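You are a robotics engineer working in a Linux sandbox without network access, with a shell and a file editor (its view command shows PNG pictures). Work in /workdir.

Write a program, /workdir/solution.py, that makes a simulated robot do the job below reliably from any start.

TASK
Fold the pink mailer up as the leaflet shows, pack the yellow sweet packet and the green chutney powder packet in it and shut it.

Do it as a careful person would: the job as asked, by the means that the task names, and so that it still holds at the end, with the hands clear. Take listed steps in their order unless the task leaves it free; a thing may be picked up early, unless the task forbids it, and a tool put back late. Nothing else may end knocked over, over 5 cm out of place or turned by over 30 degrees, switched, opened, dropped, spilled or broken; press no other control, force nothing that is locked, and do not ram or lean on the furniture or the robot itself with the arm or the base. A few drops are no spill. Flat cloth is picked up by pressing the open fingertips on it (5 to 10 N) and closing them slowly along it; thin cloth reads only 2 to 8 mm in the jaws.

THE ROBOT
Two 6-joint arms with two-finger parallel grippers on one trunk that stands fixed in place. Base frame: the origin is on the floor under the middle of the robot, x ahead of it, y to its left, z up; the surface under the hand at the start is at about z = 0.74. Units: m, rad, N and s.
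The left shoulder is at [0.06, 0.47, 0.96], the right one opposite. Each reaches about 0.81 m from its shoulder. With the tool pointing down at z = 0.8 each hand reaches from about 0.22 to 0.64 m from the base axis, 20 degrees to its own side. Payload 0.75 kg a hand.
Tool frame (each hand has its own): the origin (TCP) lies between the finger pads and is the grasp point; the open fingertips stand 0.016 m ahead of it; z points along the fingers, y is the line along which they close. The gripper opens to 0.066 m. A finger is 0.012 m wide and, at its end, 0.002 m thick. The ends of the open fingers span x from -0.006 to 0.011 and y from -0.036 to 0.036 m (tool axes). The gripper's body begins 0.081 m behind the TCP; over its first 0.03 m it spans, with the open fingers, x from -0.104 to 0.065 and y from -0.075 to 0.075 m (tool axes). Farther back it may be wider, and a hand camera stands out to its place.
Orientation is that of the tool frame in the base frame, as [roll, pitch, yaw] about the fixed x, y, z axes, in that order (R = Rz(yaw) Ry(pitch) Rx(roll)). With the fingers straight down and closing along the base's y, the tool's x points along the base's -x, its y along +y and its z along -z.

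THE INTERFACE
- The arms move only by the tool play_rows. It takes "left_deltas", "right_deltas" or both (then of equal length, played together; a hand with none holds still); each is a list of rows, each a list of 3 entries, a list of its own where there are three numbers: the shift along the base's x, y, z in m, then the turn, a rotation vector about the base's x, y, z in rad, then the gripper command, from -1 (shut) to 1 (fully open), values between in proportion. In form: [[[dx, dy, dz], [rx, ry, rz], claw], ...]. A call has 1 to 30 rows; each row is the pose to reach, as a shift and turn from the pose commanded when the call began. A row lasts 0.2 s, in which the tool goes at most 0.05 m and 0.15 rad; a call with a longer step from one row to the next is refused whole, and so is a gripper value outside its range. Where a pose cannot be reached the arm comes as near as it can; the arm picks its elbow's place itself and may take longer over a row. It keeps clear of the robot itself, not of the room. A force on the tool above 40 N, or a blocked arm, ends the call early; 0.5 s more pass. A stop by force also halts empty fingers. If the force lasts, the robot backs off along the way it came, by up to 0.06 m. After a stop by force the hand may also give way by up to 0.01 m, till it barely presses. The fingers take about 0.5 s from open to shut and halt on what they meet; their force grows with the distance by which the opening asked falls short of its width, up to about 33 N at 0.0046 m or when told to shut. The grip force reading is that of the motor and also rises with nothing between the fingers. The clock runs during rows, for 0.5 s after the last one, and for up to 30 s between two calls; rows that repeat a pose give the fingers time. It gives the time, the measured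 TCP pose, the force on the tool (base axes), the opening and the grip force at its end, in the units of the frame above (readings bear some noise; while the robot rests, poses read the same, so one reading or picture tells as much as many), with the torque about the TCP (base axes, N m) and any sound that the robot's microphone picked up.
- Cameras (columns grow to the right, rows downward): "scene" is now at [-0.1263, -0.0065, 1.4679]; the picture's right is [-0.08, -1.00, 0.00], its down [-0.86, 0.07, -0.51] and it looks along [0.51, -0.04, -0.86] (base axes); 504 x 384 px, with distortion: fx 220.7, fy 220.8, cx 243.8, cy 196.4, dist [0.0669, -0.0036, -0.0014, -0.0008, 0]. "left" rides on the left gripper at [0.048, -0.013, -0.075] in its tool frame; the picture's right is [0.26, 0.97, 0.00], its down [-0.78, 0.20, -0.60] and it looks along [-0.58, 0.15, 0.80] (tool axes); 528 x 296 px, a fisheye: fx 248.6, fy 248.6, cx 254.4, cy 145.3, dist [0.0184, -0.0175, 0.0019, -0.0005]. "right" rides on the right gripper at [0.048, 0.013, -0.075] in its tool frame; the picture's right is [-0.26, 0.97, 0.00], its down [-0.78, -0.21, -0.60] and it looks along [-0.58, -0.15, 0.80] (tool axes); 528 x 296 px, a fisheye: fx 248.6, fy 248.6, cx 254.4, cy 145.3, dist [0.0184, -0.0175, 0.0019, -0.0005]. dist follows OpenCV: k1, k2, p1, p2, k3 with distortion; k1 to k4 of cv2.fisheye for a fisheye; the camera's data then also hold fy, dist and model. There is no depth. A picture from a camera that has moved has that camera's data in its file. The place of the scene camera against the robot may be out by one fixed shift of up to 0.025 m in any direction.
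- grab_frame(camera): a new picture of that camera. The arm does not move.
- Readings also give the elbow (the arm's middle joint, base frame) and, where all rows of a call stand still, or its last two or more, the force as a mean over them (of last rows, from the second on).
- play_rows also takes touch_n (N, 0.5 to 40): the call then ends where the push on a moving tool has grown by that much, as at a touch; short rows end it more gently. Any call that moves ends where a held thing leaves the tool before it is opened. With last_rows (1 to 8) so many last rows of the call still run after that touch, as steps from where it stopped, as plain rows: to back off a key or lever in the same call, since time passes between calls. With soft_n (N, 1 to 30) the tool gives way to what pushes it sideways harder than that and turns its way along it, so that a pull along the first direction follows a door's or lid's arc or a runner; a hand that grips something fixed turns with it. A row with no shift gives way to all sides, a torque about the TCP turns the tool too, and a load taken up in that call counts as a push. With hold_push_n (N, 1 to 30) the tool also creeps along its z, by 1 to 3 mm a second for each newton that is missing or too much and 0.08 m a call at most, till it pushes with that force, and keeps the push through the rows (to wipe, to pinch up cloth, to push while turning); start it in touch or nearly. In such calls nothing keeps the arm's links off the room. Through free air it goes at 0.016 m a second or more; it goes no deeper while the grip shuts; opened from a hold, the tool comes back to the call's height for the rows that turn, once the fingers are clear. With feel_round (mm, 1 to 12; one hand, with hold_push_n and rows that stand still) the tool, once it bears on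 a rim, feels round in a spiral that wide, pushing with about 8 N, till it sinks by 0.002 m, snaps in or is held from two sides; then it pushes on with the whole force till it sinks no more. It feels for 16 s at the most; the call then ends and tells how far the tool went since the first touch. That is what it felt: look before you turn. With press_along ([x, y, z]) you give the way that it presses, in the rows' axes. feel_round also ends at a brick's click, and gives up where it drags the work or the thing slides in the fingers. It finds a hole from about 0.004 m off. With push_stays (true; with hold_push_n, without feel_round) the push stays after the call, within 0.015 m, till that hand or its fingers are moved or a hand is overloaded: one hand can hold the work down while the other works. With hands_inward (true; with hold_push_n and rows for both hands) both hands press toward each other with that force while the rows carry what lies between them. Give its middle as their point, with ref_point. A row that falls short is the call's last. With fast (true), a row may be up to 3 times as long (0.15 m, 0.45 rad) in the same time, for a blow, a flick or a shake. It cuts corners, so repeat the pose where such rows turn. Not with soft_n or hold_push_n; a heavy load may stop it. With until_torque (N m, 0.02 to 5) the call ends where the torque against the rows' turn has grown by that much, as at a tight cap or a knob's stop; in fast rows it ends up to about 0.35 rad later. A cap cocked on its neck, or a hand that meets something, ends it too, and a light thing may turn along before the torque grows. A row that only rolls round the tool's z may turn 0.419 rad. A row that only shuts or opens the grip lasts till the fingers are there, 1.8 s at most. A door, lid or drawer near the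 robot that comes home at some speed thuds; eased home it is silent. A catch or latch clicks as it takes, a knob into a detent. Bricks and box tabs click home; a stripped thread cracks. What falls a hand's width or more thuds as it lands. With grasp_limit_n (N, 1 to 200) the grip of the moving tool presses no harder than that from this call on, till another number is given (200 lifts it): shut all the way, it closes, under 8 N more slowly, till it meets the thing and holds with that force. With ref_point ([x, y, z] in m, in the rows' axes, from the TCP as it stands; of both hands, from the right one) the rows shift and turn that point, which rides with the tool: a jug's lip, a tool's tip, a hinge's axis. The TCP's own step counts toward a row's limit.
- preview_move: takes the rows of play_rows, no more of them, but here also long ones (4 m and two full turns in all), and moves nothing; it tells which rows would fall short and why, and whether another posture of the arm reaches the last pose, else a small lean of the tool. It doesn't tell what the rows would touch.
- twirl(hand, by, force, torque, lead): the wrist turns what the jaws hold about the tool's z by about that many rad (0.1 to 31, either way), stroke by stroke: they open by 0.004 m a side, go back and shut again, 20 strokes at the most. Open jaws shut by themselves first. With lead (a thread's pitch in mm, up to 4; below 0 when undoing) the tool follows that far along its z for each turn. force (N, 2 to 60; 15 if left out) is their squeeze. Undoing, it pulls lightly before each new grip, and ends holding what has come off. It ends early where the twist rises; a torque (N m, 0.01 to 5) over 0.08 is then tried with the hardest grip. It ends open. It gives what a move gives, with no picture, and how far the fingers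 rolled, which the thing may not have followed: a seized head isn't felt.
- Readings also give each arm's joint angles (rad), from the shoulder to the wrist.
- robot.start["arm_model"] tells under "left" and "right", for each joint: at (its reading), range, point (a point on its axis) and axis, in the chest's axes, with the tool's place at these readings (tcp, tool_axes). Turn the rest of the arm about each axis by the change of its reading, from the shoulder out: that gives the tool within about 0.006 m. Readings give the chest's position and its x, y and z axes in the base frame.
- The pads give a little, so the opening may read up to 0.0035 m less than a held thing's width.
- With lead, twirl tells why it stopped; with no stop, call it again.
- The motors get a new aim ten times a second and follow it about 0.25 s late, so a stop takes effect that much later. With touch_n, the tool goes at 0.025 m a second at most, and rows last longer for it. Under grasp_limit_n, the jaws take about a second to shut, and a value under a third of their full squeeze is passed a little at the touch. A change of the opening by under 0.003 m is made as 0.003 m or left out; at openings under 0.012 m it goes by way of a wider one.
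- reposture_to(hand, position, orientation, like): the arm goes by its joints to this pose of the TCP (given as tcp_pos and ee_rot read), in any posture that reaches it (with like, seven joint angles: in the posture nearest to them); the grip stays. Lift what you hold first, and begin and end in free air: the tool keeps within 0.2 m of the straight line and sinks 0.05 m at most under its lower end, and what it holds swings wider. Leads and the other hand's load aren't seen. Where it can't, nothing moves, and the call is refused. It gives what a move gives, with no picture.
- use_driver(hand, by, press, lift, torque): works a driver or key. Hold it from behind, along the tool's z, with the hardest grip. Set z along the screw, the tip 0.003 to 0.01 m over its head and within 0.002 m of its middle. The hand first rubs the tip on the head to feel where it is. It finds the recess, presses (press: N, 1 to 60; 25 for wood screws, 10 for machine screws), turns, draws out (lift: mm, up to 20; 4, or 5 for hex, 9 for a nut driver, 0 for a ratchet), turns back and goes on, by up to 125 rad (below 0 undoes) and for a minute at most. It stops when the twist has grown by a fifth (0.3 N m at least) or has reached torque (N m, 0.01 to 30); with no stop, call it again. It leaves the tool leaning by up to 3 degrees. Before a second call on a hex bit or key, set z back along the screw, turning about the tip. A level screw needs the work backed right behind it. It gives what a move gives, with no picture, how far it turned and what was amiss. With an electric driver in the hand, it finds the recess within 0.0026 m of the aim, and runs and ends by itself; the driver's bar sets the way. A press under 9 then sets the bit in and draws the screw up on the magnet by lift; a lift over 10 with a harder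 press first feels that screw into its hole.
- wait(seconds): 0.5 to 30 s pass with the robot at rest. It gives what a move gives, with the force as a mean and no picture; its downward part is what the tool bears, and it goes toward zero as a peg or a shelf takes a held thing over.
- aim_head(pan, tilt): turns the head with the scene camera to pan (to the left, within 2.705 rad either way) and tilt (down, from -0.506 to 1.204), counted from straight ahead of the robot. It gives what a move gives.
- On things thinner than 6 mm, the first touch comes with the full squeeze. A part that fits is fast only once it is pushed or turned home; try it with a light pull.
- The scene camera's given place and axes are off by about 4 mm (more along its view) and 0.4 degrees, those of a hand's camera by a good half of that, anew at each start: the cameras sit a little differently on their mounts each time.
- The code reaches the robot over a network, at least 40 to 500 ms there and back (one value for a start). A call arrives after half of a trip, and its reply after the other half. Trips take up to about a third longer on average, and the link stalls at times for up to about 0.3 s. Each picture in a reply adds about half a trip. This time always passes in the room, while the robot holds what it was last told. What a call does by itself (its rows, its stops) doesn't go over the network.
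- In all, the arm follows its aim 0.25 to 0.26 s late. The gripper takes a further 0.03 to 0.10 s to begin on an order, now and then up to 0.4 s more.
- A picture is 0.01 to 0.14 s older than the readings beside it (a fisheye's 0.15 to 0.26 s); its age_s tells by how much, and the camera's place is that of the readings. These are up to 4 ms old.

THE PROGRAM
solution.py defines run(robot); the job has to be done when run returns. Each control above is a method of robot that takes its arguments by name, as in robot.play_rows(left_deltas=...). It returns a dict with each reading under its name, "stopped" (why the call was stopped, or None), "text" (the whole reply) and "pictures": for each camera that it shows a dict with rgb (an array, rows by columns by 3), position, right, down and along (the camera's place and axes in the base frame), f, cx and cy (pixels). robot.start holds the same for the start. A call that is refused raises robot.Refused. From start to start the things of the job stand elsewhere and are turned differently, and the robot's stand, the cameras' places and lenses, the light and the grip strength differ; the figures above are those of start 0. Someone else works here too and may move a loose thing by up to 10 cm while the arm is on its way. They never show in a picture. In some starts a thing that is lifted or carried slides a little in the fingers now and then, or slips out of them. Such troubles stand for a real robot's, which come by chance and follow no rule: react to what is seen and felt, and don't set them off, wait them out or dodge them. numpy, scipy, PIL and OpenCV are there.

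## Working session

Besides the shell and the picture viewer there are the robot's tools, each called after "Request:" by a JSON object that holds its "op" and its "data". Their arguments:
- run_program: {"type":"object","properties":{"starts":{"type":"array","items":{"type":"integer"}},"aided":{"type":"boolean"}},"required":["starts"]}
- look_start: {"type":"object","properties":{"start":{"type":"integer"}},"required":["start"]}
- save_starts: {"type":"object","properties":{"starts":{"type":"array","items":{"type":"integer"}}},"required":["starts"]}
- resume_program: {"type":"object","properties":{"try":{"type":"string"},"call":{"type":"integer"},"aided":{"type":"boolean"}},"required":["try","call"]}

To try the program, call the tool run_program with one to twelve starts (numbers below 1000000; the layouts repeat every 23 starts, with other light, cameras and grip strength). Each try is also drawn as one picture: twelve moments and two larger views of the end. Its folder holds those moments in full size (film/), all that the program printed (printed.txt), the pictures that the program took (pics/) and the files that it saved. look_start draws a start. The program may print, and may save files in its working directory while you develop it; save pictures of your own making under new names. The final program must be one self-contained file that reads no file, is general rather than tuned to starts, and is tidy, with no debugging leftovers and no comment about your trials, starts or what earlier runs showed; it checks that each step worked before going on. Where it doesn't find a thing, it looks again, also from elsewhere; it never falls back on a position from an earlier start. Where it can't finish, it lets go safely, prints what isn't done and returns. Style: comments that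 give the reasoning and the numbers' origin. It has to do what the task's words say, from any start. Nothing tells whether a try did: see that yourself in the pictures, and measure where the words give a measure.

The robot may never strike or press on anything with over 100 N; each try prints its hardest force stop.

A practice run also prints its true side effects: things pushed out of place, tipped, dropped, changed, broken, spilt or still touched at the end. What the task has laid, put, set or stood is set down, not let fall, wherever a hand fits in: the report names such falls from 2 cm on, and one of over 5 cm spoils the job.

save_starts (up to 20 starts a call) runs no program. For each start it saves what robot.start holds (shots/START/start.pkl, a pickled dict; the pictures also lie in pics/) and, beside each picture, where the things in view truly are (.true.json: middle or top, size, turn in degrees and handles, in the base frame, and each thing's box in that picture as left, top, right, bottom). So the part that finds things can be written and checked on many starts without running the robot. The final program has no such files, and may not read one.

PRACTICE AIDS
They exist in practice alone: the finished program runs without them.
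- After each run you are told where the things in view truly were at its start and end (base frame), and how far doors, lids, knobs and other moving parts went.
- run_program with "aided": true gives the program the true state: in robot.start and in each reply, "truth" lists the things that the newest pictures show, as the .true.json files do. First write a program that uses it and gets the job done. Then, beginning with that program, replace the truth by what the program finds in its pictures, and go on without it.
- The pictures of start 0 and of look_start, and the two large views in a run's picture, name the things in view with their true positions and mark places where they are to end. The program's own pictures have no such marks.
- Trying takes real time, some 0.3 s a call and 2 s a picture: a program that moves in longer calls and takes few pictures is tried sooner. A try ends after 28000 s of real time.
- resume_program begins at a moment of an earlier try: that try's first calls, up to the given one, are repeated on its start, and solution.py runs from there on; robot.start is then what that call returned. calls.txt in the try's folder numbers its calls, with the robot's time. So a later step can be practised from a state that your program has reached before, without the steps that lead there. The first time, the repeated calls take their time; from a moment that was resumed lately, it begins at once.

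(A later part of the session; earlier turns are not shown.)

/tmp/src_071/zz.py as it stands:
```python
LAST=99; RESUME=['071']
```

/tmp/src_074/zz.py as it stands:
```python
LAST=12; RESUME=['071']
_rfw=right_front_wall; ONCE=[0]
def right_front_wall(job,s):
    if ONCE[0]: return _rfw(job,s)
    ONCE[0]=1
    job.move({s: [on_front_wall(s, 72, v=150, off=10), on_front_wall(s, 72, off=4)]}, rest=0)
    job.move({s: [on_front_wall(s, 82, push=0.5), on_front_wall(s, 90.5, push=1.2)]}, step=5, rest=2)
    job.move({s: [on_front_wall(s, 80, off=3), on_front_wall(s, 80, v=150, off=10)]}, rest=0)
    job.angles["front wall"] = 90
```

View /workdir/runs/081_start104/film.png

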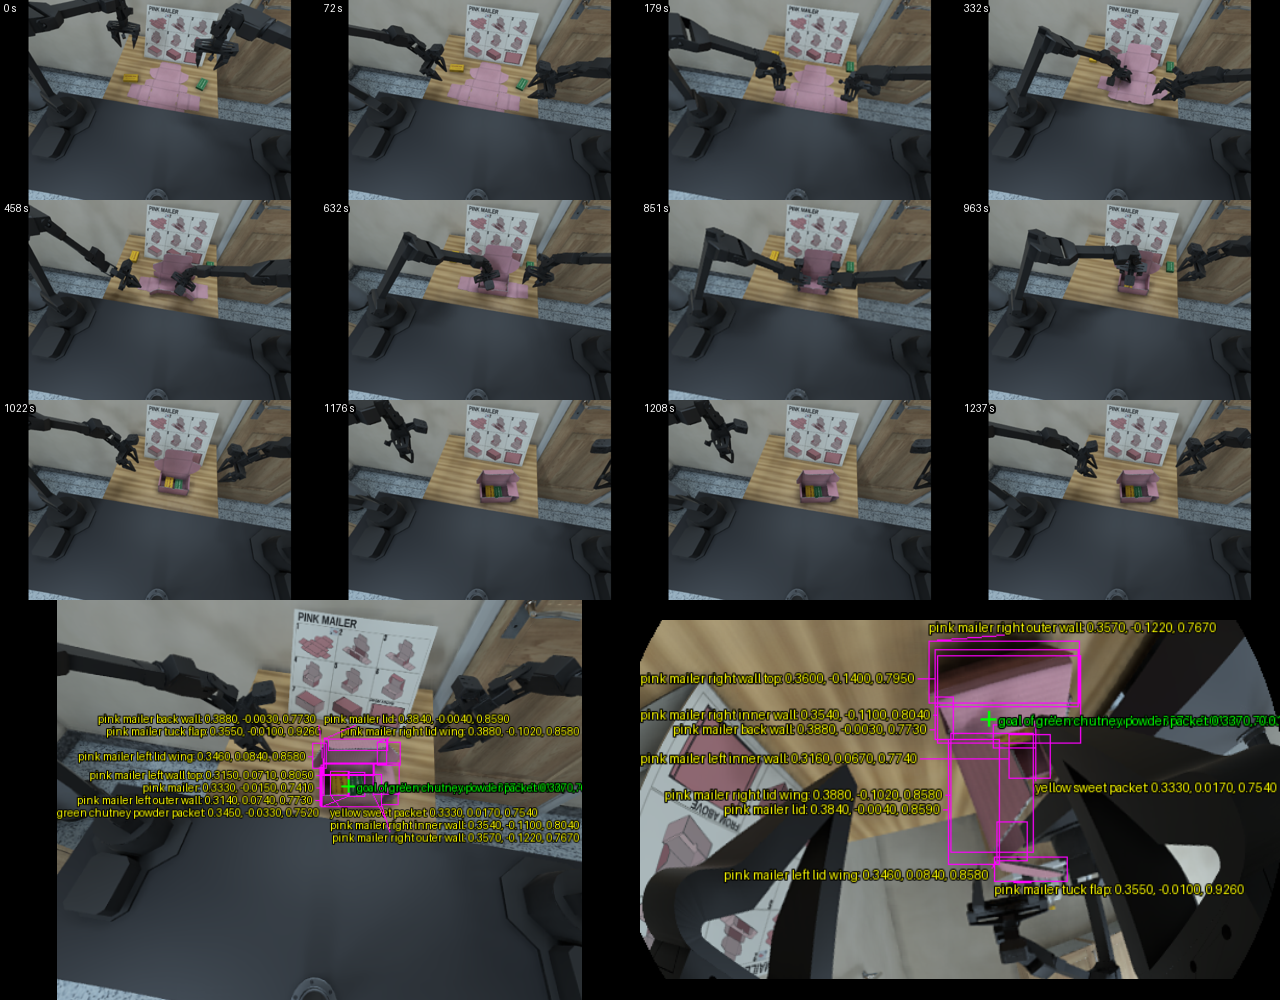

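```bash
cd /workdir; for d in runs/081_start1*; do echo "### $d"; grep -E 'roll_down:(6|9)|latch:|heard|press_home:7' $d/log.txt | cut -c1-190; done
```

```text
### runs/081_start100
328 roll_down:6 L(3,81,16) e(3,4,1) F4 g32 R(3,-78,16) e(3,-1,1) F4 g32 rwt=99 riw=60 rfe=90 liw=62 lwt=98 low=89 lfe=89 lbe=89
330 roll_down:9 L(6,87,17) e(2,-1,3) F4 g9 R(7,-86,17) e(3,2,3) F4 g9 rwt=72 riw=108 bw=87 liw=108 lwt=73 low=90 lfe=90 fw=87 lbe=90 M=(396,0,2)
331 latch:4 L(6,87,17) e(2,-1,3) F4 g9 
  >> heard: click, click
332 latch:5 L(6,87,6) e(2,-1,-0) F13 g10 liw=98 lwt=82 M=(396,1,2)
333 latch:6 L(6,88,9) e(2,1,2) F1 g18 rwt=74 riw=106 liw=97 tilt=1
334 latch:4 R(7,-86,17) e(3,2,3) F7 g9 rwt=75
  >> heard: click, click
335 latch:5 R(7,-85,5) e(3,2,-1) F10 g9 rwt=81 riw=100 bw=89 fw=89 M=(397,1,1)
336 latch:6 R(6,-88,6) e(2,-1,-1) F3 g18 riw=98
346 press_home:7 L(-2,84,66) e(-2,0,-0) F17 g0 liw=91 lwt=89
351 press_home:7 R(0,-84,65) e(0,1,-1) F17 g0 rwt=90 riw=90
### runs/081_start101
339 roll_down:6 L(2,81,15) e(2,4,-0) F1 g32 R(2,-79,17) e(2,-2,2) F5 g32 rwt=99 lbe=89 riw=60 liw=63 lwt=98 low=89 lfe=89 rfe=90 M=(392,3,2)
341 roll_down:9 L(5,86,16) e(1,-1,2) F7 g9 R(5,-86,17) e(1,1,3) F5 g9 rwt=74 lbe=90 riw=107 liw=108 bw=87 lwt=72 low=90 lfe=90 fw=88 M=(394,3,1)
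342 latch:4 L(5,86,16) e(1,-1,2) F5 g9 riw=106 lwt=73
  >> heard: click, click
343 latch:5 L(6,86,5) e(2,-2,-1) F13 g9 liw=100 lwt=80 M=(395,3,1)
344 latch:6 L(7,86,11) e(3,-1,4) F4 g18 rwt=77 riw=104 liw=99 lwt=81 tilt=2
345 latch:4 R(6,-87,17) e(2,0,3) F6 g9 riw=103 M=(396,3,1)
  >> heard: click, click
346 latch:5 R(5,-87,5) e(1,0,-1) F13 g9 rwt=81 riw=100 bw=89 fw=89 M=(396,2,1)
347 latch:6 R(5,-86,10) e(1,2,3) F4 g18 riw=98 M=(397,3,1)
357 press_home:7 L(-2,84,65) e(-2,0,-1) F18 g0 liw=90 lwt=90
362 press_home:7 R(-2,-85,65) e(-2,-1,-1) F17 g0 rwt=89 riw=91 tilt=1
### runs/081_start102
325 roll_down:6 L(2,80,16) e(2,3,1) F5 g32 R(5,-82,16) e(5,-5,1) F2 g33 rfe=89 row=89 rwt=98 riw=62 liw=63 M=(393,49,1)
327 roll_down:9 L(5,86,17) e(1,-2,3) F9 g8 R(7,-87,18) e(3,1,4) F5 g9 rfe=90 fw=88 row=90 rwt=74 riw=106 rbe=90 lfe=90 bw=87 low=90 lwt=72 lbe=90 liw=108 M=(396,50,1)
328 latch:4 L(5,86,17) e(1,-2,3) F6 g9 lwt=73 liw=107
  >> heard: click, click
329 latch:5 L(6,85,6) e(2,-2,0) F13 g10 lwt=80 liw=100 M=(397,49,0)
330 latch:6 L(6,87,8) e(2,0,1) F2 g18 rwt=75 riw=105 lwt=81 liw=98
331 latch:4 R(7,-87,18) e(3,0,4) F6 g9 
  >> heard: click, click
332 latch:5 R(7,-87,6) e(3,0,0) F12 g10 fw=89 rwt=80 riw=100 bw=89 M=(397,50,0)
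333 latch:6 R(7,-88,8) e(3,-1,1) F3 g18 rwt=81 riw=99 M=(398,50,0)
343 press_home:7 L(-1,87,66) e(-1,3,-0) F19 g0 lwt=91 liw=89 tilt=2
348 press_home:7 R(-1,-83,66) e(-1,2,0) F19 g0 rwt=88 riw=91
### runs/081_start103
328 roll_down:6 L(4,81,16) e(4,4,1) F3 g32 R(2,-81,15) e(2,-4,0) F3 g32 low=89 lwt=98 riw=63 rwt=98 liw=62 row=89 rbe=90 rfe=89 lfe=89
330 roll_down:9 L(5,86,17) e(1,-1,3) F6 g8 R(5,-86,16) e(1,1,2) F7 g8 lbe=90 bw=87 low=90 lwt=71 riw=108 rwt=72 liw=109 row=90 rbe=90 M=(391,1,2)
331 latch:4 L(5,86,17) e(1,-1,3) F4 g9 lwt=72
  >> heard: click, click
332 latch:5 L(5,86,6) e(1,-1,-0) F12 g10 lwt=80 rwt=73 liw=100
333 latch:6 L(7,86,10) e(3,-2,3) F2 g18 bw=88 riw=105 rwt=75 liw=99 M=(391,2,2) tilt=1
334 latch:4 R(6,-87,16) e(2,1,2) F3 g9 
  >> heard: click, click
335 latch:5 R(6,-86,6) e(2,2,0) F15 g9 bw=89 riw=100 rwt=80 M=(392,2,1)
336 latch:6 R(5,-89,6) e(1,-1,-1) F2 g18 riw=99 rwt=81 M=(393,3,1)
346 press_home:7 L(-2,83,66) e(-2,-2,-0) F18 g0 lwt=90 liw=90
351 press_home:7 R(-1,-83,66) e(-1,1,-0) F18 g0 riw=91 rwt=89
### runs/081_start104
330 roll_down:6 L(3,80,15) e(3,3,0) F3 g32 R(3,-80,18) e(3,-3,3) F3 g33 lbe=89 liw=62 lwt=98 riw=60 low=89 rfe=90 fw=87
332 roll_down:9 L(5,84,17) e(1,-3,3) F4 g9 R(5,-83,19) e(1,4,5) F8 g19 lbe=90 liw=109 lwt=72 rwt=82 riw=85 row=89 low=90 rbe=89 rfe=89 bw=87 lfe=90 M=(391,0,2)
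333 latch:4 L(5,84,17) e(1,-3,3) F5 g9 liw=108 riw=86
  >> heard: click, click
334 latch:5 L(5,84,5) e(1,-3,-1) F12 g9 liw=100 lwt=81 rwt=76 riw=95
335 latch:6 L(5,88,7) e(1,1,0) F2 g18 liw=98 rwt=73 riw=100 rbe=90 rfe=90 M=(392,1,2)
336 latch:4 R(6,-85,19) e(2,3,5) F5 g14 rwt=72 riw=102
337 latch:5 R(6,-84,8) e(2,4,2) F11 g15 row=90 M=(393,2,2)
338 latch:6 R(7,-86,10) e(3,2,3) F5 g18 bw=88 fw=88 M=(393,0,2)
339 latch:9 R(6,-87,15) e(2,0,1) F5 g19 
340 latch:4 R(6,-87,16) e(2,1,2) F3 g14 lwt=82 M=(393,-1,2)
341 latch:5 R(6,-86,7) e(2,1,1) F12 g15 rwt=71 riw=103
342 latch:6 R(6,-87,9) e(2,1,2) F3 g18 
343 latch:9 R(6,-86,16) e(2,2,2) F4 g18 
344 latch:4 R(5,-87,16) e(1,1,2) F3 g14 M=(392,-1,2)
345 latch:5 R(6,-86,7) e(2,1,1) F11 g15 riw=104
346 latch:6 R(6,-86,9) e(2,2,2) F4 g18 
347 latch:9 R(7,-87,15) e(3,0,1) F5 g18 
357 press_home:7 L(-2,84,65) e(-2,0,-1) F17 g0 liw=90 lwt=90 M=(392,0,2) tilt=1
362 press_home:7 R(0,-85,66) e(0,-1,0) F21 g0 rwt=72 riw=102 row=89
### runs/081_start105
311 roll_down:6 L(2,80,17) e(2,3,2) F4 g32 R(3,-80,16) e(3,-3,1) F3 g32 riw=60 lbe=90 liw=60 rfe=90 lfe=90
313 roll_down:9 L(5,87,18) e(1,-1,4) F7 g8 R(7,-86,18) e(3,1,4) F6 g9 rwt=71 riw=109 lwt=72 liw=108 fw=87 M=(391,-1,2)
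314 latch:4 L(5,86,18) e(1,-1,4) F6 g9 lwt=73 liw=107
  >> heard: click, click
315 latch:5 L(6,87,6) e(2,-1,-0) F11 g9 lwt=80 liw=100 bw=87
316 latch:6 L(6,88,8) e(2,1,1) F2 g18 rwt=73 riw=107 liw=99 M=(392,-1,2) tilt=1
317 latch:4 R(7,-86,18) e(3,1,4) F5 g9 M=(392,0,2)
  >> heard: click, click
318 latch:5 R(7,-86,5) e(3,1,-1) F10 g9 rwt=80 riw=100 lwt=81 bw=89 fw=89 M=(393,0,2)
319 latch:6 R(7,-86,8) e(3,1,1) F4 g18 rwt=81 riw=99
329 press_home:7 L(-1,83,66) e(-1,-2,-0) F15 g0 lwt=88 liw=91
334 press_home:7 R(0,-87,65) e(0,-3,-1) F18 g0 rwt=90 riw=90 tilt=3
### runs/081_start106
323 roll_down:6 L(3,82,14) e(3,5,-1) F3 g32 R(2,-78,18) e(2,-1,3) F5 g33 lbe=89 lwt=98 liw=62 low=89 riw=60 lfe=89 rfe=90
325 roll_down:9 L(5,88,15) e(1,0,1) F7 g9 R(6,-85,19) e(2,2,5) F8 g9 lbe=90 lwt=73 liw=107 low=90 riw=108 rwt=72 bw=87 lfe=90 fw=87 M=(399,3,4)
326 latch:4 L(5,87,15) e(1,0,1) F5 g9 
  >> heard: click, click
327 latch:5 L(6,87,6) e(2,0,-0) F14 g9 lwt=81 liw=100 M=(399,2,4)
328 latch:6 L(6,87,8) e(2,0,1) F3 g18 liw=98 riw=106 rwt=74 M=(400,3,4)
329 latch:4 R(7,-86,19) e(3,2,5) F6 g9 riw=105 rwt=75
  >> heard: click, click
330 latch:5 R(6,-86,6) e(2,1,0) F14 g9 riw=100 rwt=80 bw=89 fw=89 M=(401,2,3)
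331 latch:6 R(6,-87,9) e(2,0,2) F3 g18 riw=99 M=(401,3,3)
341 press_home:7 L(-1,85,65) e(-1,0,-1) F19 g0 lwt=90 liw=89
346 press_home:7 R(-2,-84,66) e(-2,0,0) F17 g0 riw=92 rwt=88 M=(399,4,4)
### runs/081_start107
317 roll_down:6 L(3,81,16) e(3,4,1) F4 g33 R(2,-79,17) e(2,-2,2) F5 g32 riw=60 rwt=99 rfe=90 liw=63 low=89 M=(398,3,3)
319 roll_down:9 L(6,87,17) e(2,-1,3) F9 g9 R(5,-85,18) e(1,3,4) F4 g9 riw=108 rwt=72 fw=87 liw=108 lwt=72 low=90 lfe=90 lbe=90 M=(401,4,3)
320 latch:4 L(6,87,17) e(2,-1,3) F5 g9 liw=107 lwt=73
  >> heard: click, click
321 latch:5 L(6,87,5) e(2,0,-1) F10 g10 liw=100 lwt=81
322 latch:6 L(6,87,9) e(2,0,2) F1 g18 riw=105 rwt=75 liw=98 M=(402,4,3) tilt=2
323 latch:4 R(6,-85,18) e(2,2,4) F7 g9 rwt=76
  >> heard: click, click
324 latch:5 R(6,-86,5) e(2,1,-1) F11 g9 riw=99 rwt=81 bw=89 fw=89 M=(403,3,2)
325 latch:6 R(7,-87,8) e(3,1,1) F4 g18 riw=98 M=(403,2,2)
335 press_home:7 L(-2,84,65) e(-2,-1,-1) F15 g0 liw=89 lwt=90 tilt=1
340 press_home:7 R(-2,-84,65) e(-2,0,-1) F17 g0 riw=92 rwt=87 M=(399,4,2)
### runs/081_start108
309 roll_down:6 L(2,82,16) e(2,5,1) F4 g33 R(2,-78,18) e(2,0,3) F4 g32 riw=60 rfe=90 liw=62 lwt=98 low=89 lbe=90 M=(394,1,3)
311 roll_down:9 L(5,88,16) e(1,1,2) F3 g9 R(4,-84,19) e(0,4,5) F3 g9 rwt=72 riw=108 liw=106 lwt=74 low=90 bw=87 fw=88 lfe=90 lbe=90 M=(396,1,3)
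312 latch:4 L(5,88,17) e(1,1,3) F2 g9 rwt=73
  >> heard: click, click
313 latch:5 L(5,88,5) e(1,1,-1) F13 g9 riw=107 liw=100 lwt=81 M=(397,1,2)
314 latch:6 L(6,88,8) e(2,1,1) F1 g18 rwt=75 riw=105 liw=98
315 latch:4 R(5,-84,18) e(1,3,4) F3 g9 
  >> heard: click, click
316 latch:5 R(4,-85,6) e(0,2,-0) F14 g9 rwt=80 riw=100 bw=89 fw=89 M=(397,0,2)
317 latch:6 R(5,-85,10) e(1,2,3) F4 g18 rwt=81 riw=99 M=(398,0,1)
327 press_home:7 L(-4,84,65) e(-4,0,-1) F16 g0 liw=89 lwt=91
332 press_home:7 R(-1,-85,66) e(-1,-1,0) F18 g0 rwt=82 riw=97 M=(395,3,3)
### runs/081_start109
344 roll_down:6 L(2,80,16) e(2,3,1) F4 g32 R(3,-80,16) e(3,-3,1) F5 g32 rfe=91 riw=60 low=89 liw=63 M=(390,-1,2)
346 roll_down:9 L(5,86,17) e(1,-2,3) F7 g9 R(7,-86,17) e(3,1,3) F4 g9 rwt=71 riw=109 fw=87 bw=87 lfe=90 low=90 lbe=90 liw=108 lwt=73 M=(393,0,2)
347 latch:4 L(5,86,17) e(1,-2,3) F8 g9 liw=107 lwt=74 M=(393,-1,2)
  >> heard: click, click
348 latch:5 L(6,85,7) e(2,-2,1) F17 g9 rwt=72 riw=108 liw=100 lwt=81 M=(394,-1,2)
349 latch:6 L(7,86,10) e(3,-1,3) F4 g18 rwt=74 riw=106 liw=98 tilt=1
350 latch:4 R(7,-87,17) e(3,1,3) F5 g9 M=(394,0,2)
  >> heard: click, click
351 latch:5 R(7,-86,6) e(3,2,-0) F13 g9 rwt=81 riw=100 fw=89 bw=89 M=(395,0,1)
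352 latch:6 R(7,-88,8) e(3,-1,1) F3 g18 riw=98 M=(396,0,1)
362 press_home:7 L(0,83,66) e(0,-2,0) F18 g0 liw=89 lwt=90
367 press_home:7 R(-1,-83,65) e(-1,2,-1) F17 g0 rwt=89 riw=91 M=(390,1,1)
### runs/081_start110
341 roll_down:6 L(3,80,16) e(3,3,1) F4 g33 R(3,-80,17) e(3,-3,2) F3 g33 riw=60 lwt=98 low=89 liw=63 lfe=89 rfe=90 M=(392,3,1)
343 roll_down:9 L(6,86,17) e(2,-1,3) F6 g9 R(6,-86,18) e(2,1,4) F5 g8 riw=107 rwt=73 lwt=75 low=90 liw=106 lfe=90 bw=87 lbe=90 fw=88 M=(396,4,0)
344 latch:4 L(6,86,17) e(2,-1,3) F6 g8 
  >> heard: click, click
345 latch:5 L(7,86,16) e(3,-1,10) F29 g9 lwt=80 liw=100 M=(397,4,0)
346 latch:6 L(5,87,8) e(1,0,1) F1 g18 riw=105 rwt=75 lwt=81 liw=98 tilt=1
347 latch:4 R(6,-86,18) e(2,1,4) F6 g9 M=(397,5,0)
  >> heard: click, click
348 latch:5 R(6,-86,6) e(2,2,-0) F10 g9 riw=99 rwt=81 bw=89 fw=89 M=(398,5,0)
349 latch:6 R(6,-87,9) e(2,0,2) F4 g18 riw=98 M=(398,4,-1)
359 press_home:7 L(0,86,65) e(0,1,-1) F17 g0 lwt=90 liw=89
364 press_home:7 R(-1,-86,65) e(-1,-2,-1) F17 g0 riw=89 rwt=91 tilt=2
### runs/081_start111
312 roll_down:6 L(3,81,17) e(3,4,2) F4 g32 R(3,-79,16) e(3,-2,1) F4 g32 riw=60 rfe=90 lwt=98 liw=63 low=89 lfe=89 M=(387,1,1)
314 roll_down:9 L(5,86,18) e(1,-2,4) F6 g9 R(6,-86,17) e(2,2,3) F6 g9 riw=108 rwt=72 lwt=74 liw=106 low=90 lbe=90 lfe=90 fw=87 M=(389,1,2)
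315 latch:4 L(5,86,18) e(1,-2,4) F6 g9 M=(390,1,1)
  >> heard: click, click
316 latch:5 L(6,86,6) e(2,-1,-0) F15 g9 lwt=81 liw=99
317 latch:6 L(6,87,9) e(2,0,2) F1 g18 riw=106 rwt=74 liw=98 M=(390,2,1) tilt=1
318 latch:4 R(6,-86,17) e(2,1,3) F5 g9 riw=105 rwt=75 fw=88 M=(390,1,1)
  >> heard: click, click
319 latch:5 R(6,-86,5) e(2,2,-1) F12 g9 riw=100 rwt=80 bw=89 fw=89 M=(391,1,1)
320 latch:6 R(7,-85,9) e(3,2,2) F4 g18 riw=99 rwt=81 M=(391,2,0)
330 press_home:7 L(-1,83,66) e(-1,-2,-0) F17 g0 lwt=89 liw=90
335 press_home:7 R(-1,-82,65) e(-1,2,-1) F16 g0 riw=91 rwt=89 M=(390,4,1)
```

```bash
cd /workdir; cat src/a_geo.py | sed -n 1,140p
```

```text
"""Fold a flat roll-end mailer with two hands, pack two packets in it and shut it.

Lengths are in mm, forces in N, joint angles in rad and all other angles in degrees.
The world frame is the robot's base frame, raised to the table top. The mailer's frame has its
origin under the middle of the bottom panel: u toward the lid, v to the left, w up.
A side `s` is +1 for left and -1 for right, for the hands and for the card alike.
"""
import re
from collections import namedtuple
from functools import cached_property
from itertools import product

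import cv2
import numpy as np
from scipy.ndimage import map_coordinates
from scipy.optimize import least_squares
from scipy.spatial import Delaunay, cKDTree
from scipy.spatial.transform import Rotation

SIDES = (1, -1)
HAND = {1: "left", -1: "right"}
U, V, UP = np.eye(3)
ZERO = np.zeros(3)
TABLE_HEIGHT = 740


class Setback(Exception):
    """A step went wrong, but may be tried again."""


def require(condition, trouble):
    if not condition:
        raise Setback(trouble)


# ------------------------------------------------------------------------------------ geometry

class Pose:
    """A rigid transform. Calling it maps points; `@` chains two."""

    def __init__(self, R=np.eye(3), p=ZERO):
        self.R, self.p = R, np.asarray(p, float)

    def __call__(self, points):
        return np.asarray(points, float) @ self.R.T + self.p

    def __matmul__(self, other):
        return Pose(self.R @ other.R, self(other.p))

    def inverse(self):
        return Pose(self.R.T, -self.p @ self.R)


def cos(degrees):
    return np.cos(np.radians(degrees))


def sin(degrees):
    return np.sin(np.radians(degrees))


def angle_of(x, y):
    return np.degrees(np.arctan2(y, x))


def norm(vector):
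    return np.linalg.norm(vector, axis=-1)


def from_rotvec(vector):
    return cv2.Rodrigues(np.array(vector, float))[0]


def to_rotvec(R):
    return Rotation.from_matrix(R).as_rotvec()


def turn(axis, degrees):
    return from_rotvec(np.radians(degrees) * axis)


def nudge(six):
    """The pose for three shifts and a rotation vector."""
    return Pose(from_rotvec(six[3:]), six[:3])


def between(start, end, share):
    """The pose that lies a share of the straight way from one to another."""
    return Pose(from_rotvec(share * to_rotvec(end.R @ start.R.T)) @ start.R, start.p + share * (end.p - start.p))


def on_table(place):
    """The frame of a thing that lies on the table at (x, y, yaw)."""
    return Pose(turn(UP, place[2]), [place[0], place[1], 0])


def from_base(position):
    return 1000 * np.array(position) - TABLE_HEIGHT * UP


def grid(xs, ys, z):
    return np.stack(np.meshgrid(xs, ys, float(z), indexing="ij"), axis=-1)[:, :, 0]


def rectangle(u0, u1, v0, v1):
    return [(u0, v0), (u1, v0), (u1, v1), (u0, v1)]


def rim(corners, step):
    """Points at most `step` apart round a polygon, in the plane w = 0."""
    corners = np.column_stack([corners, np.zeros(len(corners))])
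    sides = zip(corners, np.roll(corners, -1, axis=0))
    return np.vstack([np.linspace(a, b, int(norm(b - a) / step) + 1, endpoint=False) for a, b in sides])
```

```bash
cd /workdir; cat src/b_arm.py; cat src/zz.py; sed -n 325,340p runs/081_start104/calls.txt | cut -c1-200
```

```text
# ------------------------------------------------------------------------------------ the arms

# Links, from the robot's arm model: upper arm (along, across), forearm, wrist to TCP.
UPPER, UPPER_OFFSET, FOREARM, WRIST = 300, 59.5, 300, 199.7
SHOULDER_LIMIT = 1.215  # rad; it, not the length of the arm, limits the reach on the table
FINGERTIP = 16  # ahead of the TCP
OPEN = 66

# The joints are soft and sticky. These figures were fitted to ordered and read joint angles;
# with them a free hand comes to rest within about 1 mm of its aim.
STIFFNESS = 1000 * np.array([43, 265, 227, 78, 37, 10.4])  # N mm per rad
STICTION = np.array([4.9, 1.9, 6.5, 2, 1.8, 4.1]) / 1e3  # rad that a joint stays behind
SHOULDER_STICTION = 22.5e-6  # more of it, per mm of lever of the hand's weight
SAG = np.array([0, 53.6, 34, 95, 41, 0]) / 1e6  # rad per mm of lever of the hand's weight
SHOULDER_SAG = 0.0054  # rad, under the arm's own weight

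Goal = namedtuple("Goal", "pose gap force rows")


def shoulder(s):
    return from_base([0.06, 0.47 * s, 0.96])


def forward(s, q):
    """The TCP's pose for six joint angles, with each joint's axis and a point on it."""
    waist = from_rotvec(-s * q[0] * UP)
    elbow = shoulder(s) + waist @ from_rotvec(q[1] * V) @ [UPPER_OFFSET, 0, UPPER]
    forearm = waist @ from_rotvec((q[1] + q[2]) * V) @ from_rotvec(-s * q[3] * UP)
    wrist = elbow + FOREARM * forearm[:, 2]
    R = forearm @ from_rotvec(q[4] * V) @ from_rotvec(-s * q[5] * UP)
    axes = [-s * UP, waist[:, 1], waist[:, 1], -s * forearm[:, 2], forearm[:, 1], -s * R[:, 2]]
    pivots = [shoulder(s), shoulder(s), elbow, wrist, wrist, wrist]
    return Pose(R, wrist + WRIST * R[:, 2]), np.array(axes), np.array(pivots)


def inverse(s, pose):
    """The joint angles for a pose of the TCP, elbow up and wrist bent the usual way."""
    wrist = pose([0, 0, -WRIST]) - shoulder(s)
    upper, kink = np.hypot(UPPER, UPPER_OFFSET), np.arctan2(UPPER_OFFSET, UPPER)
    bend = np.arccos(np.clip((wrist @ wrist - upper**2 - FOREARM**2) / (2 * upper * FOREARM), -1, 1))
    heading = np.arctan2(wrist[1], wrist[0])
    pitch = (np.arctan2(norm(wrist[:2]), wrist[2])
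             - np.arctan2(FOREARM * np.sin(bend), upper + FOREARM * np.cos(bend)))
    R = (from_rotvec(heading * UP) @ from_rotvec((pitch + bend) * V)).T @ pose.R
    return np.array([-s * heading, pitch - kink, bend + kink, -s * np.arctan2(R[1, 2], R[0, 2]),
                     np.arccos(np.clip(R[2, 2], -1, 1)), -s * np.arctan2(R[2, 1], -R[2, 0])])


def order(s, aim, force=ZERO, heading=np.zeros(6), trim=0):
    """The pose to send so that the joints rest at `aim` while the fingertips exert a force."""
    tool, axes, pivots = forward(s, aim)
    weight_lever = np.cross(axes, tool([0, 0, -80]) - pivots)[:, 2]
    torque = np.cross(axes, tool([0, 0, FINGERTIP]) - pivots) @ force
    q = aim + SAG * weight_lever + STICTION * heading + torque / STIFFNESS + trim
    q[1] += SHOULDER_SAG + SHOULDER_STICTION * abs(weight_lever[1]) * heading[1]
    q[1] = min(q[1], SHOULDER_LIMIT)
    return forward(s, q)[0]


def lean(s, tilt, back=0, roll=0):
    """A tool that points down, its wrist leaning to its own side by `tilt` and toward the lid by `back`.

    `roll` turns the gripper's bulky side: 0 toward the lid, 90 to the other hand, 180 to the robot.
    """
    return turn(V, back) @ turn(U, -s * tilt) @ turn(UP, -s * roll) @ np.diag([-1.0, 1, -1])


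def swung(s, swing, tilt, roll):
    """A tool tilted to its own side and then swung round the upright, wrist toward the lid."""
    return turn(UP, -s * swing) @ lean(s, tilt, 0, roll)


def tip(point, R, gap=0, finger=0, force=ZERO, rows=1):
    """A goal that puts a fingertip (+1 or -1 along the tool's y, 0 for midway) at a point.

    `force` is what the tip is expected to exert there; `rows` the least number of rows to get there.
    """
    return Goal(Pose(R, point - R @ [0, finger * gap / 2, FINGERTIP]), gap, np.asarray(force, float), rows)


class Arm:
    """One arm: its calibration and the state of its soft joints."""

    # Spread of the unknowns: six joint zeros, then shift and turn of the arm's foot and of its camera.
    SPREAD = np.r_[[0.06] * 6, 12, 12, 4, 0.015, 0.015, 1e-4, [2.5] * 3, [0.004] * 3]

    def __init__(self, s):
        self.s = s
        self.errors = np.zeros(len(self.SPREAD))
        self.read = self.aim = None  # the joints as read and as wanted
        self.width = self.gap = OPEN  # the opening as read and as wanted
        self.ordered, self.ordered_gap = None, OPEN  # what the robot was told last
        self.force = ZERO
        self.heading = np.zeros(6)  # which way each joint moved last
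        self.trim = np.zeros(6)

    def foot(self, errors):
        return Pose(p=shoulder(self.s)) @ nudge(errors[6:12]) @ Pose(p=-shoulder(self.s))

    def pose(self, q, errors=None):
        """Where the TCP truly is when the joints read q."""
        errors = self.errors if errors is None else errors
        return self.foot(errors) @ forward(self.s, q + errors[:6])[0]

    def camera(self, q, reported, errors):
        """Where the hand's camera truly is when it is reported at a pose."""
        return self.pose(q, errors) @ nudge(errors[12:]) @ forward(self.s, q)[0].inverse() @ reported

    def joints(self, pose):
        return inverse(self.s, self.foot(self.errors).inverse() @ pose) - self.errors[:6]

    def room(self, pose):
        """How far (rad) a pose is from the nearest joint limit, the stretched elbow or the straight wrist."""
        q = self.joints(pose)
        return min(1.2 - q[1], q[2] - 0.6, 2.95 - abs(q[3]), q[4] - 0.25, 2.15 - q[4], 3.0 - abs(q[5]))

    def reaches(self, pose):
        q = self.joints(pose)
        return q[1] < SHOULDER_LIMIT + 0.02 and norm(self.pose(q).p - pose.p) < 5

    def miss(self):
        """How far the TCP is from its aim, as a vector."""
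        return self.pose(self.read).p - self.pose(self.aim).p

    def order(self):
        return order(self.s, self.aim, self.force, self.heading, self.trim)

    def row(self, pose, gap):
        """An order in the form of `play_rows`."""
        return [((pose.p - self.ordered.p) / 1000).tolist(), to_rotvec(pose.R @ self.ordered.R.T).tolist(),
                float(np.clip(2 * gap / OPEN - 1, -1, 1))]


class Hands:
    """Moves both hands through goals that are given in `frame`."""

    def __init__(self, robot):
        self.robot = robot
        self.arms = {s: Arm(s) for s in SIDES}
        self.frame = Pose()
        self.clicks = 0
        self.adrift = False
        self.note(robot.start)
        self.take_bearings(SIDES)
        self.anchor()
        self.relax()

    def note(self, reply):
        """Take over the readings of a reply."""
        self.clicks += sum(line.count("click") for line in reply["text"].splitlines() if line.startswith("heard"))
        for s, arm in self.arms.items():
            # Joint angles come rounded to 1 mrad, the TCP to 0.1 mm: the latter sharpens the former.
            q = np.delete(reply[HAND[s] + "_joint angles"], 2)
            tool, axes, pivots = forward(s, q)
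            system = np.vstack([np.cross(axes, tool.p - pivots).T / 0.1, np.eye(6) / 0.0005])
            miss = np.r_[(from_base(reply[HAND[s] + "_tcp_pos"]) - tool.p) / 0.1, np.zeros(6)]
            arm.read = q + np.linalg.lstsq(system, miss, rcond=None)[0]
            arm.width = 1000 * reply[HAND[s] + "_grip_width"]
        return reply

    def take_bearings(self, sides):
        """Rows count from the last order, which a stop replaces by one that holds the arm where it is.

        That order can be worked out to 2 mm, which will do till the hands are in free air again.
        """
        for s in sides:
            self.arms[s].ordered = order(s, self.arms[s].read)
        self.adrift = True

    def anchor(self):
        """Make the rows' origin exact by giving both hands their last orders as absolute poses."""
        self.adrift = True
        for s, arm in self.arms.items():
            reply = self.note(self.robot.reposture_to(
                hand=HAND[s], position=((arm.ordered.p + TABLE_HEIGHT * UP) / 1000).tolist(),
                orientation=Rotation.from_matrix(arm.ordered.R).as_euler("xyz").tolist()))
            if reply["stopped"]:
                self.take_bearings([s])
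                raise Setback(reply["stopped"])
        self.adrift = False

    def relax(self):
        """Drop the aims of an unfinished move: both hands stop pushing and rest where they are."""
        for arm in self.arms.values():
            arm.aim, arm.gap = arm.read, arm.ordered_gap
            arm.force, arm.heading, arm.trim = ZERO, np.zeros(6), np.zeros(6)
        self.play({s: [(between(arm.ordered, arm.order(), k / 3), arm.gap) for k in (1, 2, 3)]
                   for s, arm in self.arms.items()})

    def fingertip(self, s, finger=0):
        arm = self.arms[s]
        return (self.frame.inverse() @ arm.pose(arm.read))([0, finger * arm.width / 2, FINGERTIP])

    def here(self, s, shift=ZERO, force=ZERO, gap=None):
        """A goal at, or shifted from, the hand's present aim."""
        arm = self.arms[s]
        pose = Pose(p=shift) @ self.frame.inverse() @ arm.pose(arm.aim)
        return Goal(pose, arm.gap if gap is None else gap, force, 1)

    def move(self, paths, step=25, rest=1, by_joints=False, **options):
        """Play lists of goals, one list a hand, in step with each other; `step` is the way per row."""
        rows = {s: [] for s in paths}
        for k in range(max(map(len, paths.values()))):
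            goals = {s: path[min(k, len(path) - 1)] for s, path in paths.items()}
            ways = {s: self.way(self.arms[s], self.frame @ goal.pose, by_joints) for s, goal in goals.items()}
            count = max(self.rows_needed(self.arms[s], ways[s], goals[s], step) for s in goals)
            for s, goal in goals.items():
                arm = self.arms[s]
                for done in range(count):
                    q, share = ways[s]((done + 1) / count), 1 / (count - done)
                    arm.heading = np.clip(arm.heading + np.clip((q - arm.aim) / 0.001, -1, 1), -1, 1)
                    if arm.force.any() and not goal.force.any():
                        arm.trim = arm.trim * (1 - share)  # a trim found under load ends with the load
                    arm.aim = q
                    arm.force = arm.force + share * (self.frame.R @ goal.force - arm.force)
                    arm.gap += share * (goal.gap - arm.gap)
                    rows[s].append((arm.order(), arm.gap))
        self.play({s: own + own[-1:] * rest for s, own in rows.items()}, **options)

    def fly(self, paths):
        """Move fast through free air, by joints, so that the wrist never has to flip."""
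        self.move(paths, step=40, rest=0, by_joints=True)

    @staticmethod
    def way(arm, end, by_joints):
        """Joint angles as a function of the share of the way that is done."""
        require(arm.reaches(end), "a pose is out of reach")
        q, start = arm.aim, arm.pose(arm.aim)
        if by_joints:
            return lambda share: q + share * (arm.joints(end) - q)
        return lambda share: arm.joints(between(start, end, share))

    def rows_needed(self, arm, way, goal, step):
        """Enough rows to keep under the robot's 0.15 rad a row, and to change the force by 4 N at most."""
        joints = [way(share) for share in np.linspace(0, 1, 5)]
        poses = [arm.pose(q) for q in joints]
        needs = [goal.rows, norm(self.frame.R @ goal.force - arm.force) / 4,
                 4 * abs(np.diff(joints, axis=0)).max() / 0.15]
        for a, b in zip(poses, poses[1:]):
            needs += [4 * norm(b.p - a.p) / step, 4 * norm(to_rotvec(b.R @ a.R.T)) / (0.125 if step > 25 else 0.1)]
        return int(np.ceil(max(needs) - 1e-3))

    def play(self, rows, **options):
        """Send rows of (pose, gap), 30 a call."""
        while any(rows.values()):
            deltas = {HAND[s] + "_deltas": [self.arms[s].row(*row) for row in own[:30]] for s, own in rows.items()}
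            reply = self.note(self.robot.play_rows(**deltas, **options))
            stop = re.search(r"stopped in row (\d+)", reply["text"])
            short = re.search(r"out of reach.*?row (\d+).*?short by ([\d.]+) m", reply["text"])
            done = int((stop or short)[1]) if stop or short else 30
            for s, own in rows.items():
                reached = own[:done - 1 if short else done]
                if reached:
                    self.arms[s].ordered, self.arms[s].ordered_gap = reached[-1]
            if reply["stopped"]:
                self.take_bearings(rows)
                # Card that slides between the fingers also counts as having left them; the steps check their grips.
                require("left the tool" in reply["stopped"], reply["stopped"])
            elif short:
                self.anchor()
                require(float(short[2]) < 0.015, "a pose is out of reach")  # a near miss only costs some force
            rows = {s: own[done:] for s, own in rows.items()}

    def settle(self, *sides):
        """Trim the orders till the hands are within 1 mm of their aims."""
        for _ in range(4):
            rows = {}
            for s in sides:
                arm = self.arms[s]
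                if norm(arm.miss()) > 1:
                    miss = np.where(abs(arm.aim - arm.read) > 0.001, arm.aim - arm.read, 0)
                    # A joint that has to turn back is also helped by the change of its heading.
                    arm.trim = np.clip(arm.trim + np.where(miss * arm.heading > 0, miss, miss / 2), -0.02, 0.02)
                    arm.heading = np.where(miss != 0, np.sign(miss), arm.heading / 2)
                    rows[s] = [(arm.order(), arm.gap)] * 2
            if not rows:
                return
            self.play(rows)

    def wait(self, seconds):
        self.note(self.robot.wait(seconds=seconds))


LAST=99
325 813.6 s play_rows
326 815.7 s play_rows
327 819.6 s play_rows
328 822.0 s play_rows
329 827.0 s wait
330 832.1 s play_rows
331 839.0 s wait
332 842.0 s play_rows
333 843.8 s play_rows
334 847.5 s play_rows
335 849.6 s play_rows
336 851.3 s play_rows
337 855.0 s play_rows
338 857.7 s play_rows
339 859.3 s play_rows
340 861.4 s play_rows
```

```bash
cd /workdir; cat src/z_dev.py; cat src/k_run.py
```

```text
# ======== DEV HOOKS
import sys, pickle, time, traceback
LOGF=open('log.txt','w'); JOB=[None]; GAUGE=[None]; CK={}; WAS={}
ab=lambda n:''.join(w[0] for w in n.split())
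def log(*a): print(*a,file=LOGF,flush=True)
def fm(x,n=0): return '('+','.join(f'{v:.{n}f}' for v in x).replace('-0,','0,').replace('-0)','0)')+')'
def where():
    f=sys._getframe(2); out=[]
    while f and len(out)<2:
        if f.f_code.co_name not in('move','fly','run','wrapped','attempt','roll','steer') and not f.f_code.co_name.startswith('d_'): out.append(f'{f.f_code.co_name}:{f.f_lineno-f.f_code.co_firstlineno}')
        f=f.f_back
    return out[0]
class Spy:
    def __init__(s,robot,n=0): s.robot=robot; s.n=n; s.T={}; s.live={}; s.start=robot.start; s.Refused=robot.Refused; s.take(robot.start)
    def take(s,r):
        if r.get('truth'): s.live={t['name'].replace('pink mailer ','').replace('lid wing','wing').replace('tuck ',''):t for t in r['truth']}; s.T.update(s.live)
        if 'left_tcp_pos' in r: s.r=r
        odd=[l for l in r['text'].split('\n') if not l.startswith(('t:','left_','right_','chest','head','left joints','right joints','stops so'))]
        if odd and 'left_tcp_pos' in r and s.n: log('  >>',' | '.join(odd)[:300])
        return r
    def __getattr__(s,name):
        def call(**k): r=getattr(s.robot,name)(**k); s.n+=1; return s.take(r)
        return call
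    def angles(s): return {k:t['now'] for k,t in s.T.items() if 'now' in t}
    def rawplace(s):
        m=s.T['pink mailer']; yaw=(m['yaw']+270)%360-180
        ax=[angle_of(*t['axis'][:2]) for k,t in s.live.items() if 'axis' in t and ab(k) in('low','row','fw','bw')]
        if ax: yaw+=np.mean([(a-yaw+45)%90-45 for a in ax])
        return np.r_[np.array(m['centre'][:2])*1000,yaw]
    def mapped(s,p):
        P=(GAUGE[0] or Pose())@on_table(p); return np.r_[P.p[:2],angle_of(*P.R[:2,0])]
    def place(s): return s.mapped(s.rawplace())
    def packet(s,c):
        t=[t for k,t in s.T.items() if k.startswith(c)][0]; return s.mapped([*np.array(t['centre'][:2])*1000,t['yaw']]),t['centre'][2]*1000-740,t.get('tilt')
def truth_text(job):
    r=job.robot
    if not r.T: return ''
    now={ab(k):round(a) for k,a in r.angles().items()}|{'M':fm(r.place())}
    for c in('yellow','green'):
        try: p,z,tl=r.packet(c); now[c[0].upper()]=fm([*p,z,tl or 0])
        except IndexError: pass
    if r.T['pink mailer'].get('tilt'): now['tilt']=r.T['pink mailer']['tilt']
    o=' '.join(f'{k}={a}' for k,a in now.items() if a!=WAS.get(k,0)); WAS.update(now); return o
def state(job,sides):
    o=''
    for s in sides:
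        a=job.arms[s]; e=job.frame.R.T@(a.pose(a.read)([0,0,16])-a.pose(a.aim)([0,0,16])); f=job.robot.r[HAND[s]+'_force']
        o+=f' {HAND[s][0].upper()}{fm(job.fingertip(s))} e{fm(e)} F{norm(np.array(f)):.0f} g{a.width:.0f}'
    return o
def hook(cls,name):
    def deco(f):
        old=getattr(cls,name)
        def wrapped(self,*a,**k): return f(old,self,*a,**k)
        setattr(cls,name,wrapped)
    return deco
@hook(Hands,'play')
def d_play(old,job,rows,**k):
    try: return old(job,rows,**k)
    finally: log(f'{job.robot.n} {where()}{state(job,[s for s in SIDES if s in rows or job.arms[s].force.any()])}',truth_text(job))
@hook(Hands,'wait')
def d_wait(old,job,t):
    old(job,t); o=truth_text(job)
    if t>1 or o: log(f'{job.robot.n} wait {t}',o)
SHOT=[]
@hook(Eyes,'view')
def d_view(old,eyes,s=0):
    v=old(eyes,s); r=eyes.robot; job=JOB[0]
    SHOT.append(dict(n=r.n,s=s,at=where(),pic={**v.picture,'rgb':cv2.imencode('.png',v.picture['rgb'])[1]},pose=(v.pose.R,v.pose.p),place=job.place,angles=dict(job.angles),step=CK.get('step'),
        q={k:a.read for k,a in job.arms.items()},true=r.T and (r.place(),r.angles(),list(r.live)),raw=r.T and r.rawplace(),packets=r.T and {c:r.packet(c) for c in('yellow','green')}))
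    with open('views.pkl','ab') as f: pickle.dump(SHOT.pop(),f)
    return v
@hook(Job,'look')
def d_look(old,job,*a,**k):
    t0=time.process_time(); views=old(job,*a,**k); r=job.robot; F=card_faces(job.place,job.angles); A=r.angles()
    log(f'{r.n} LOOK {fm(job.place,1)}',*(['err'+fm(job.place-r.place(),1)] if r.T else []),' '.join(f'{ab(n)}{v:.0f}'+(f'/{A[n]:.0f}' if n in A and abs(A[n]-v)>3 else '') for n,v in job.angles.items()),
        'mis',*['%d/%d'%v.misfit(F) for v in views],f'{time.process_time()-t0:.1f}s',truth_text(job)); return views
@hook(Eyes,'calibrate')
def d_cal(old,eyes,place):
    t0=time.process_time(); p=old(eyes,place); r=eyes.robot; res=[]
    for seen in eyes.sightings:
        m=eyes.camera(seen.s,seen.joints,seen.reported,eyes.unknowns()[seen.s]); t=on_table(eyes.places[seen.place])@seen.from_blank; res.append(norm(seen.weights@np.r_[m.p-t.p,to_rotvec(m.R@t.R.T)]))
    if r.T: GAUGE[0]=on_table(p)@on_table(r.rawplace()).inverse()
    log('CAL',fm(p,1),r.T and 'gauge'+fm(p-r.rawplace(),1),'res',fm(res),'head',fm(eyes.head_error[:3]),*[fm(a.errors[:6]*1000)+fm(a.errors[6:9]) for a in eyes.arms.values()],f'{time.process_time()-t0:.1f}s'); return p
def freeze(x):
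    if isinstance(x,Pose): return {'__pose':(x.R,x.p)}
    if isinstance(x,(Sighting,Packet)): return {'__nt':type(x).__name__,'v':[freeze(v) for v in x]}
    if isinstance(x,(Arm,Eyes,Job)): return {'__obj':type(x).__name__,'v':{k:freeze(v) for k,v in x.__dict__.items() if k!='robot' and not(k=='arms' and isinstance(x,Eyes))}}
    if isinstance(x,dict): return {k:freeze(v) for k,v in x.items()}
    if isinstance(x,list): return [freeze(v) for v in x]
    return x
def thaw(x):
    if isinstance(x,dict):
        if '__pose' in x: return Pose(*x['__pose'])
        if '__nt' in x: return globals()[x['__nt']](*thaw(x['v']))
        if '__obj' in x: o=object.__new__(globals()[x['__obj']]); o.__dict__.update(thaw(x['v'])); return o
        return {k:thaw(v) for k,v in x.items()}
    if isinstance(x,list): return [thaw(v) for v in x]
    return x
def run(robot):
    if GRAFT:
        d,first,n=GRAFT; found=pickle.load(open(f'/workdir/runs/{d}/ck.pkl','rb'))[first]
        spy=Spy(robot,n); spy.T={**found['T'],**spy.T}; job=thaw(found['job']); job.robot=job.eyes.robot=spy; job.eyes.arms=job.arms; GAUGE[0]=thaw(found['gauge']); JOB[0]=job
        job.note(robot.start); job.take_bearings(SIDES); job.anchor(); job.relax(); job.inspect({})
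    elif RESUME and robot.start['t']>10:
        import glob
        for d in RESUME:
            for f in glob.glob(f'/workdir/runs/{d}*/ck.pkl'):
                for k,c in pickle.load(open(f,'rb')).items():
                    if k!='step' and norm(np.array(c['pos'])-(robot.start['left_tcp_pos']+robot.start['right_tcp_pos']))<0.0004 and abs(c['t']-robot.start['t'])<20: first,found=k,c
        spy=Spy(robot,found['n']); spy.T={**found['T'],**spy.T}; job=thaw(found['job']); job.robot=job.eyes.robot=spy; job.eyes.arms=job.arms; GAUGE[0]=thaw(found['gauge']); job.note(robot.start)
    else: first=0; spy=Spy(robot); job=Job(spy)
    JOB[0]=job
    for k,(name,step,*a) in enumerate(STEPS):
        if k<first: continue
        CK[k]=dict(n=spy.n,t=spy.r['t'],pos=spy.r['left_tcp_pos']+spy.r['right_tcp_pos'],job=freeze(job),gauge=freeze(GAUGE[0]),T=dict(spy.T)); CK['step']=k; pickle.dump(CK,open('ck.pkl','wb'))
        log(f"== {k} {name} @{spy.n} t={spy.r['t']:.0f}")
        if k>LAST: return print('paused at',k,spy.n)
        try: DO(job,name,step,a)
        except Setback as e: log('FAILED',e); return print('FAILED',k,name,e)
        except Exception: log(traceback.format_exc()); return print(traceback.format_exc()[-500:])
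        A=spy.angles(); bad=[(n,A[n]) for n,lo in NEED.get(name,{}).items() if A and A[n]<lo]
        if bad: log('BAD',bad); return print('BAD',k,name,bad)
    log('DONE'); print('done',{ab(n):round(a) for n,a in spy.angles().items()})
NEED={'lift the lid':{'back wall':25},'fold the front wall':{'front wall':70},'fold the back wall':{'back wall':70},'fold the left ears':{'left front ear':65,'left back ear':65},'fold the right ears':{'right front ear':65,'right back ear':65},
 'raise the right side':{'right outer wall':30},'raise the left side':{'left outer wall':30},'roll the sides in':{'left inner wall':75,'right inner wall':75}}
def DO(job,name,step,a): require(attempt(job,name,step,a),'gave up')
_seat=seat_in_jaws
def seat_in_jaws(job,s):
    o=_seat(job,s); log('SEAT',o); return o
_stowed=stowed
def stowed(job,s):
    o=_stowed(job,s); log('STOWED',o,fm(job.seen_at[s],1)); return o
import builtins
def print(*a,**k):
    builtins.print(*a,**k)
    if 'file' not in k: builtins.print('PRINT',*a,file=LOGF,flush=True)
RESUME=None; LAST=99; GRAFT=None
# ------------------------------------------------------------------------------------ the job

TRIES = 5
STEPS = (
    ("find the things", survey),
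    ("make room", clear_way),
    ("square the blank up", square_up),
    ("lift the lid", lift_lid, 1),
    ("move the blank into reach", move_up),
    ("fold the front wall", fold_front_wall, -1),
    ("fold the back wall", fold_back_wall, 1),
    ("fold the left ears", fold_ears, 1),
    ("fold the right ears", fold_ears, -1),
    ("raise the right side", raise_side, -1),
    ("raise the left side", raise_side, 1),
    ("crease the sides", crease_sides),
    ("roll the sides in", roll_sides),
    ("pack the left packet", pack, 1),
    ("pack the right packet", pack, -1),
    ("bend the flap", bend_flap),
    ("shut the lid", shut_lid),
)


def get_clear(job):
    """Let go of everything gently and take the hands out of the way."""
    job.relax()
    if job.place is not None:
        job.set_place(job.place)
        job.carrying = {s for s in job.carrying if job.arms[s].width > 10}  # any narrower, it has slipped out
        for s in list(job.carrying):
            put_down(job, s)
        job.withdraw()


def attempt(job, name, step, arguments):
    """Do a step; after a setback, get clear, look at everything anew and try again. Tells whether it is done."""
    for tries in range(TRIES + 1):
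        try:
            if tries:
                get_clear(job)
            if tries == TRIES:
                break
            if tries and step is not survey:
                job.find_again()
            if step is not survey and not job.boxed:
                clear_way(job)
            step(job, *arguments)
            return True
        except (Setback, job.robot.Refused) as trouble:
            print(f"Trying to {name}: {trouble}.")
    return False


def run(robot):
    job = Job(robot)
    for k, (name, step, *arguments) in enumerate(STEPS):
        if not attempt(job, name, step, arguments):
            print("Not done: " + ", ".join(left[0] for left in STEPS[k:]) + ".")
            return
    print("The mailer is folded, packed and shut.")
```

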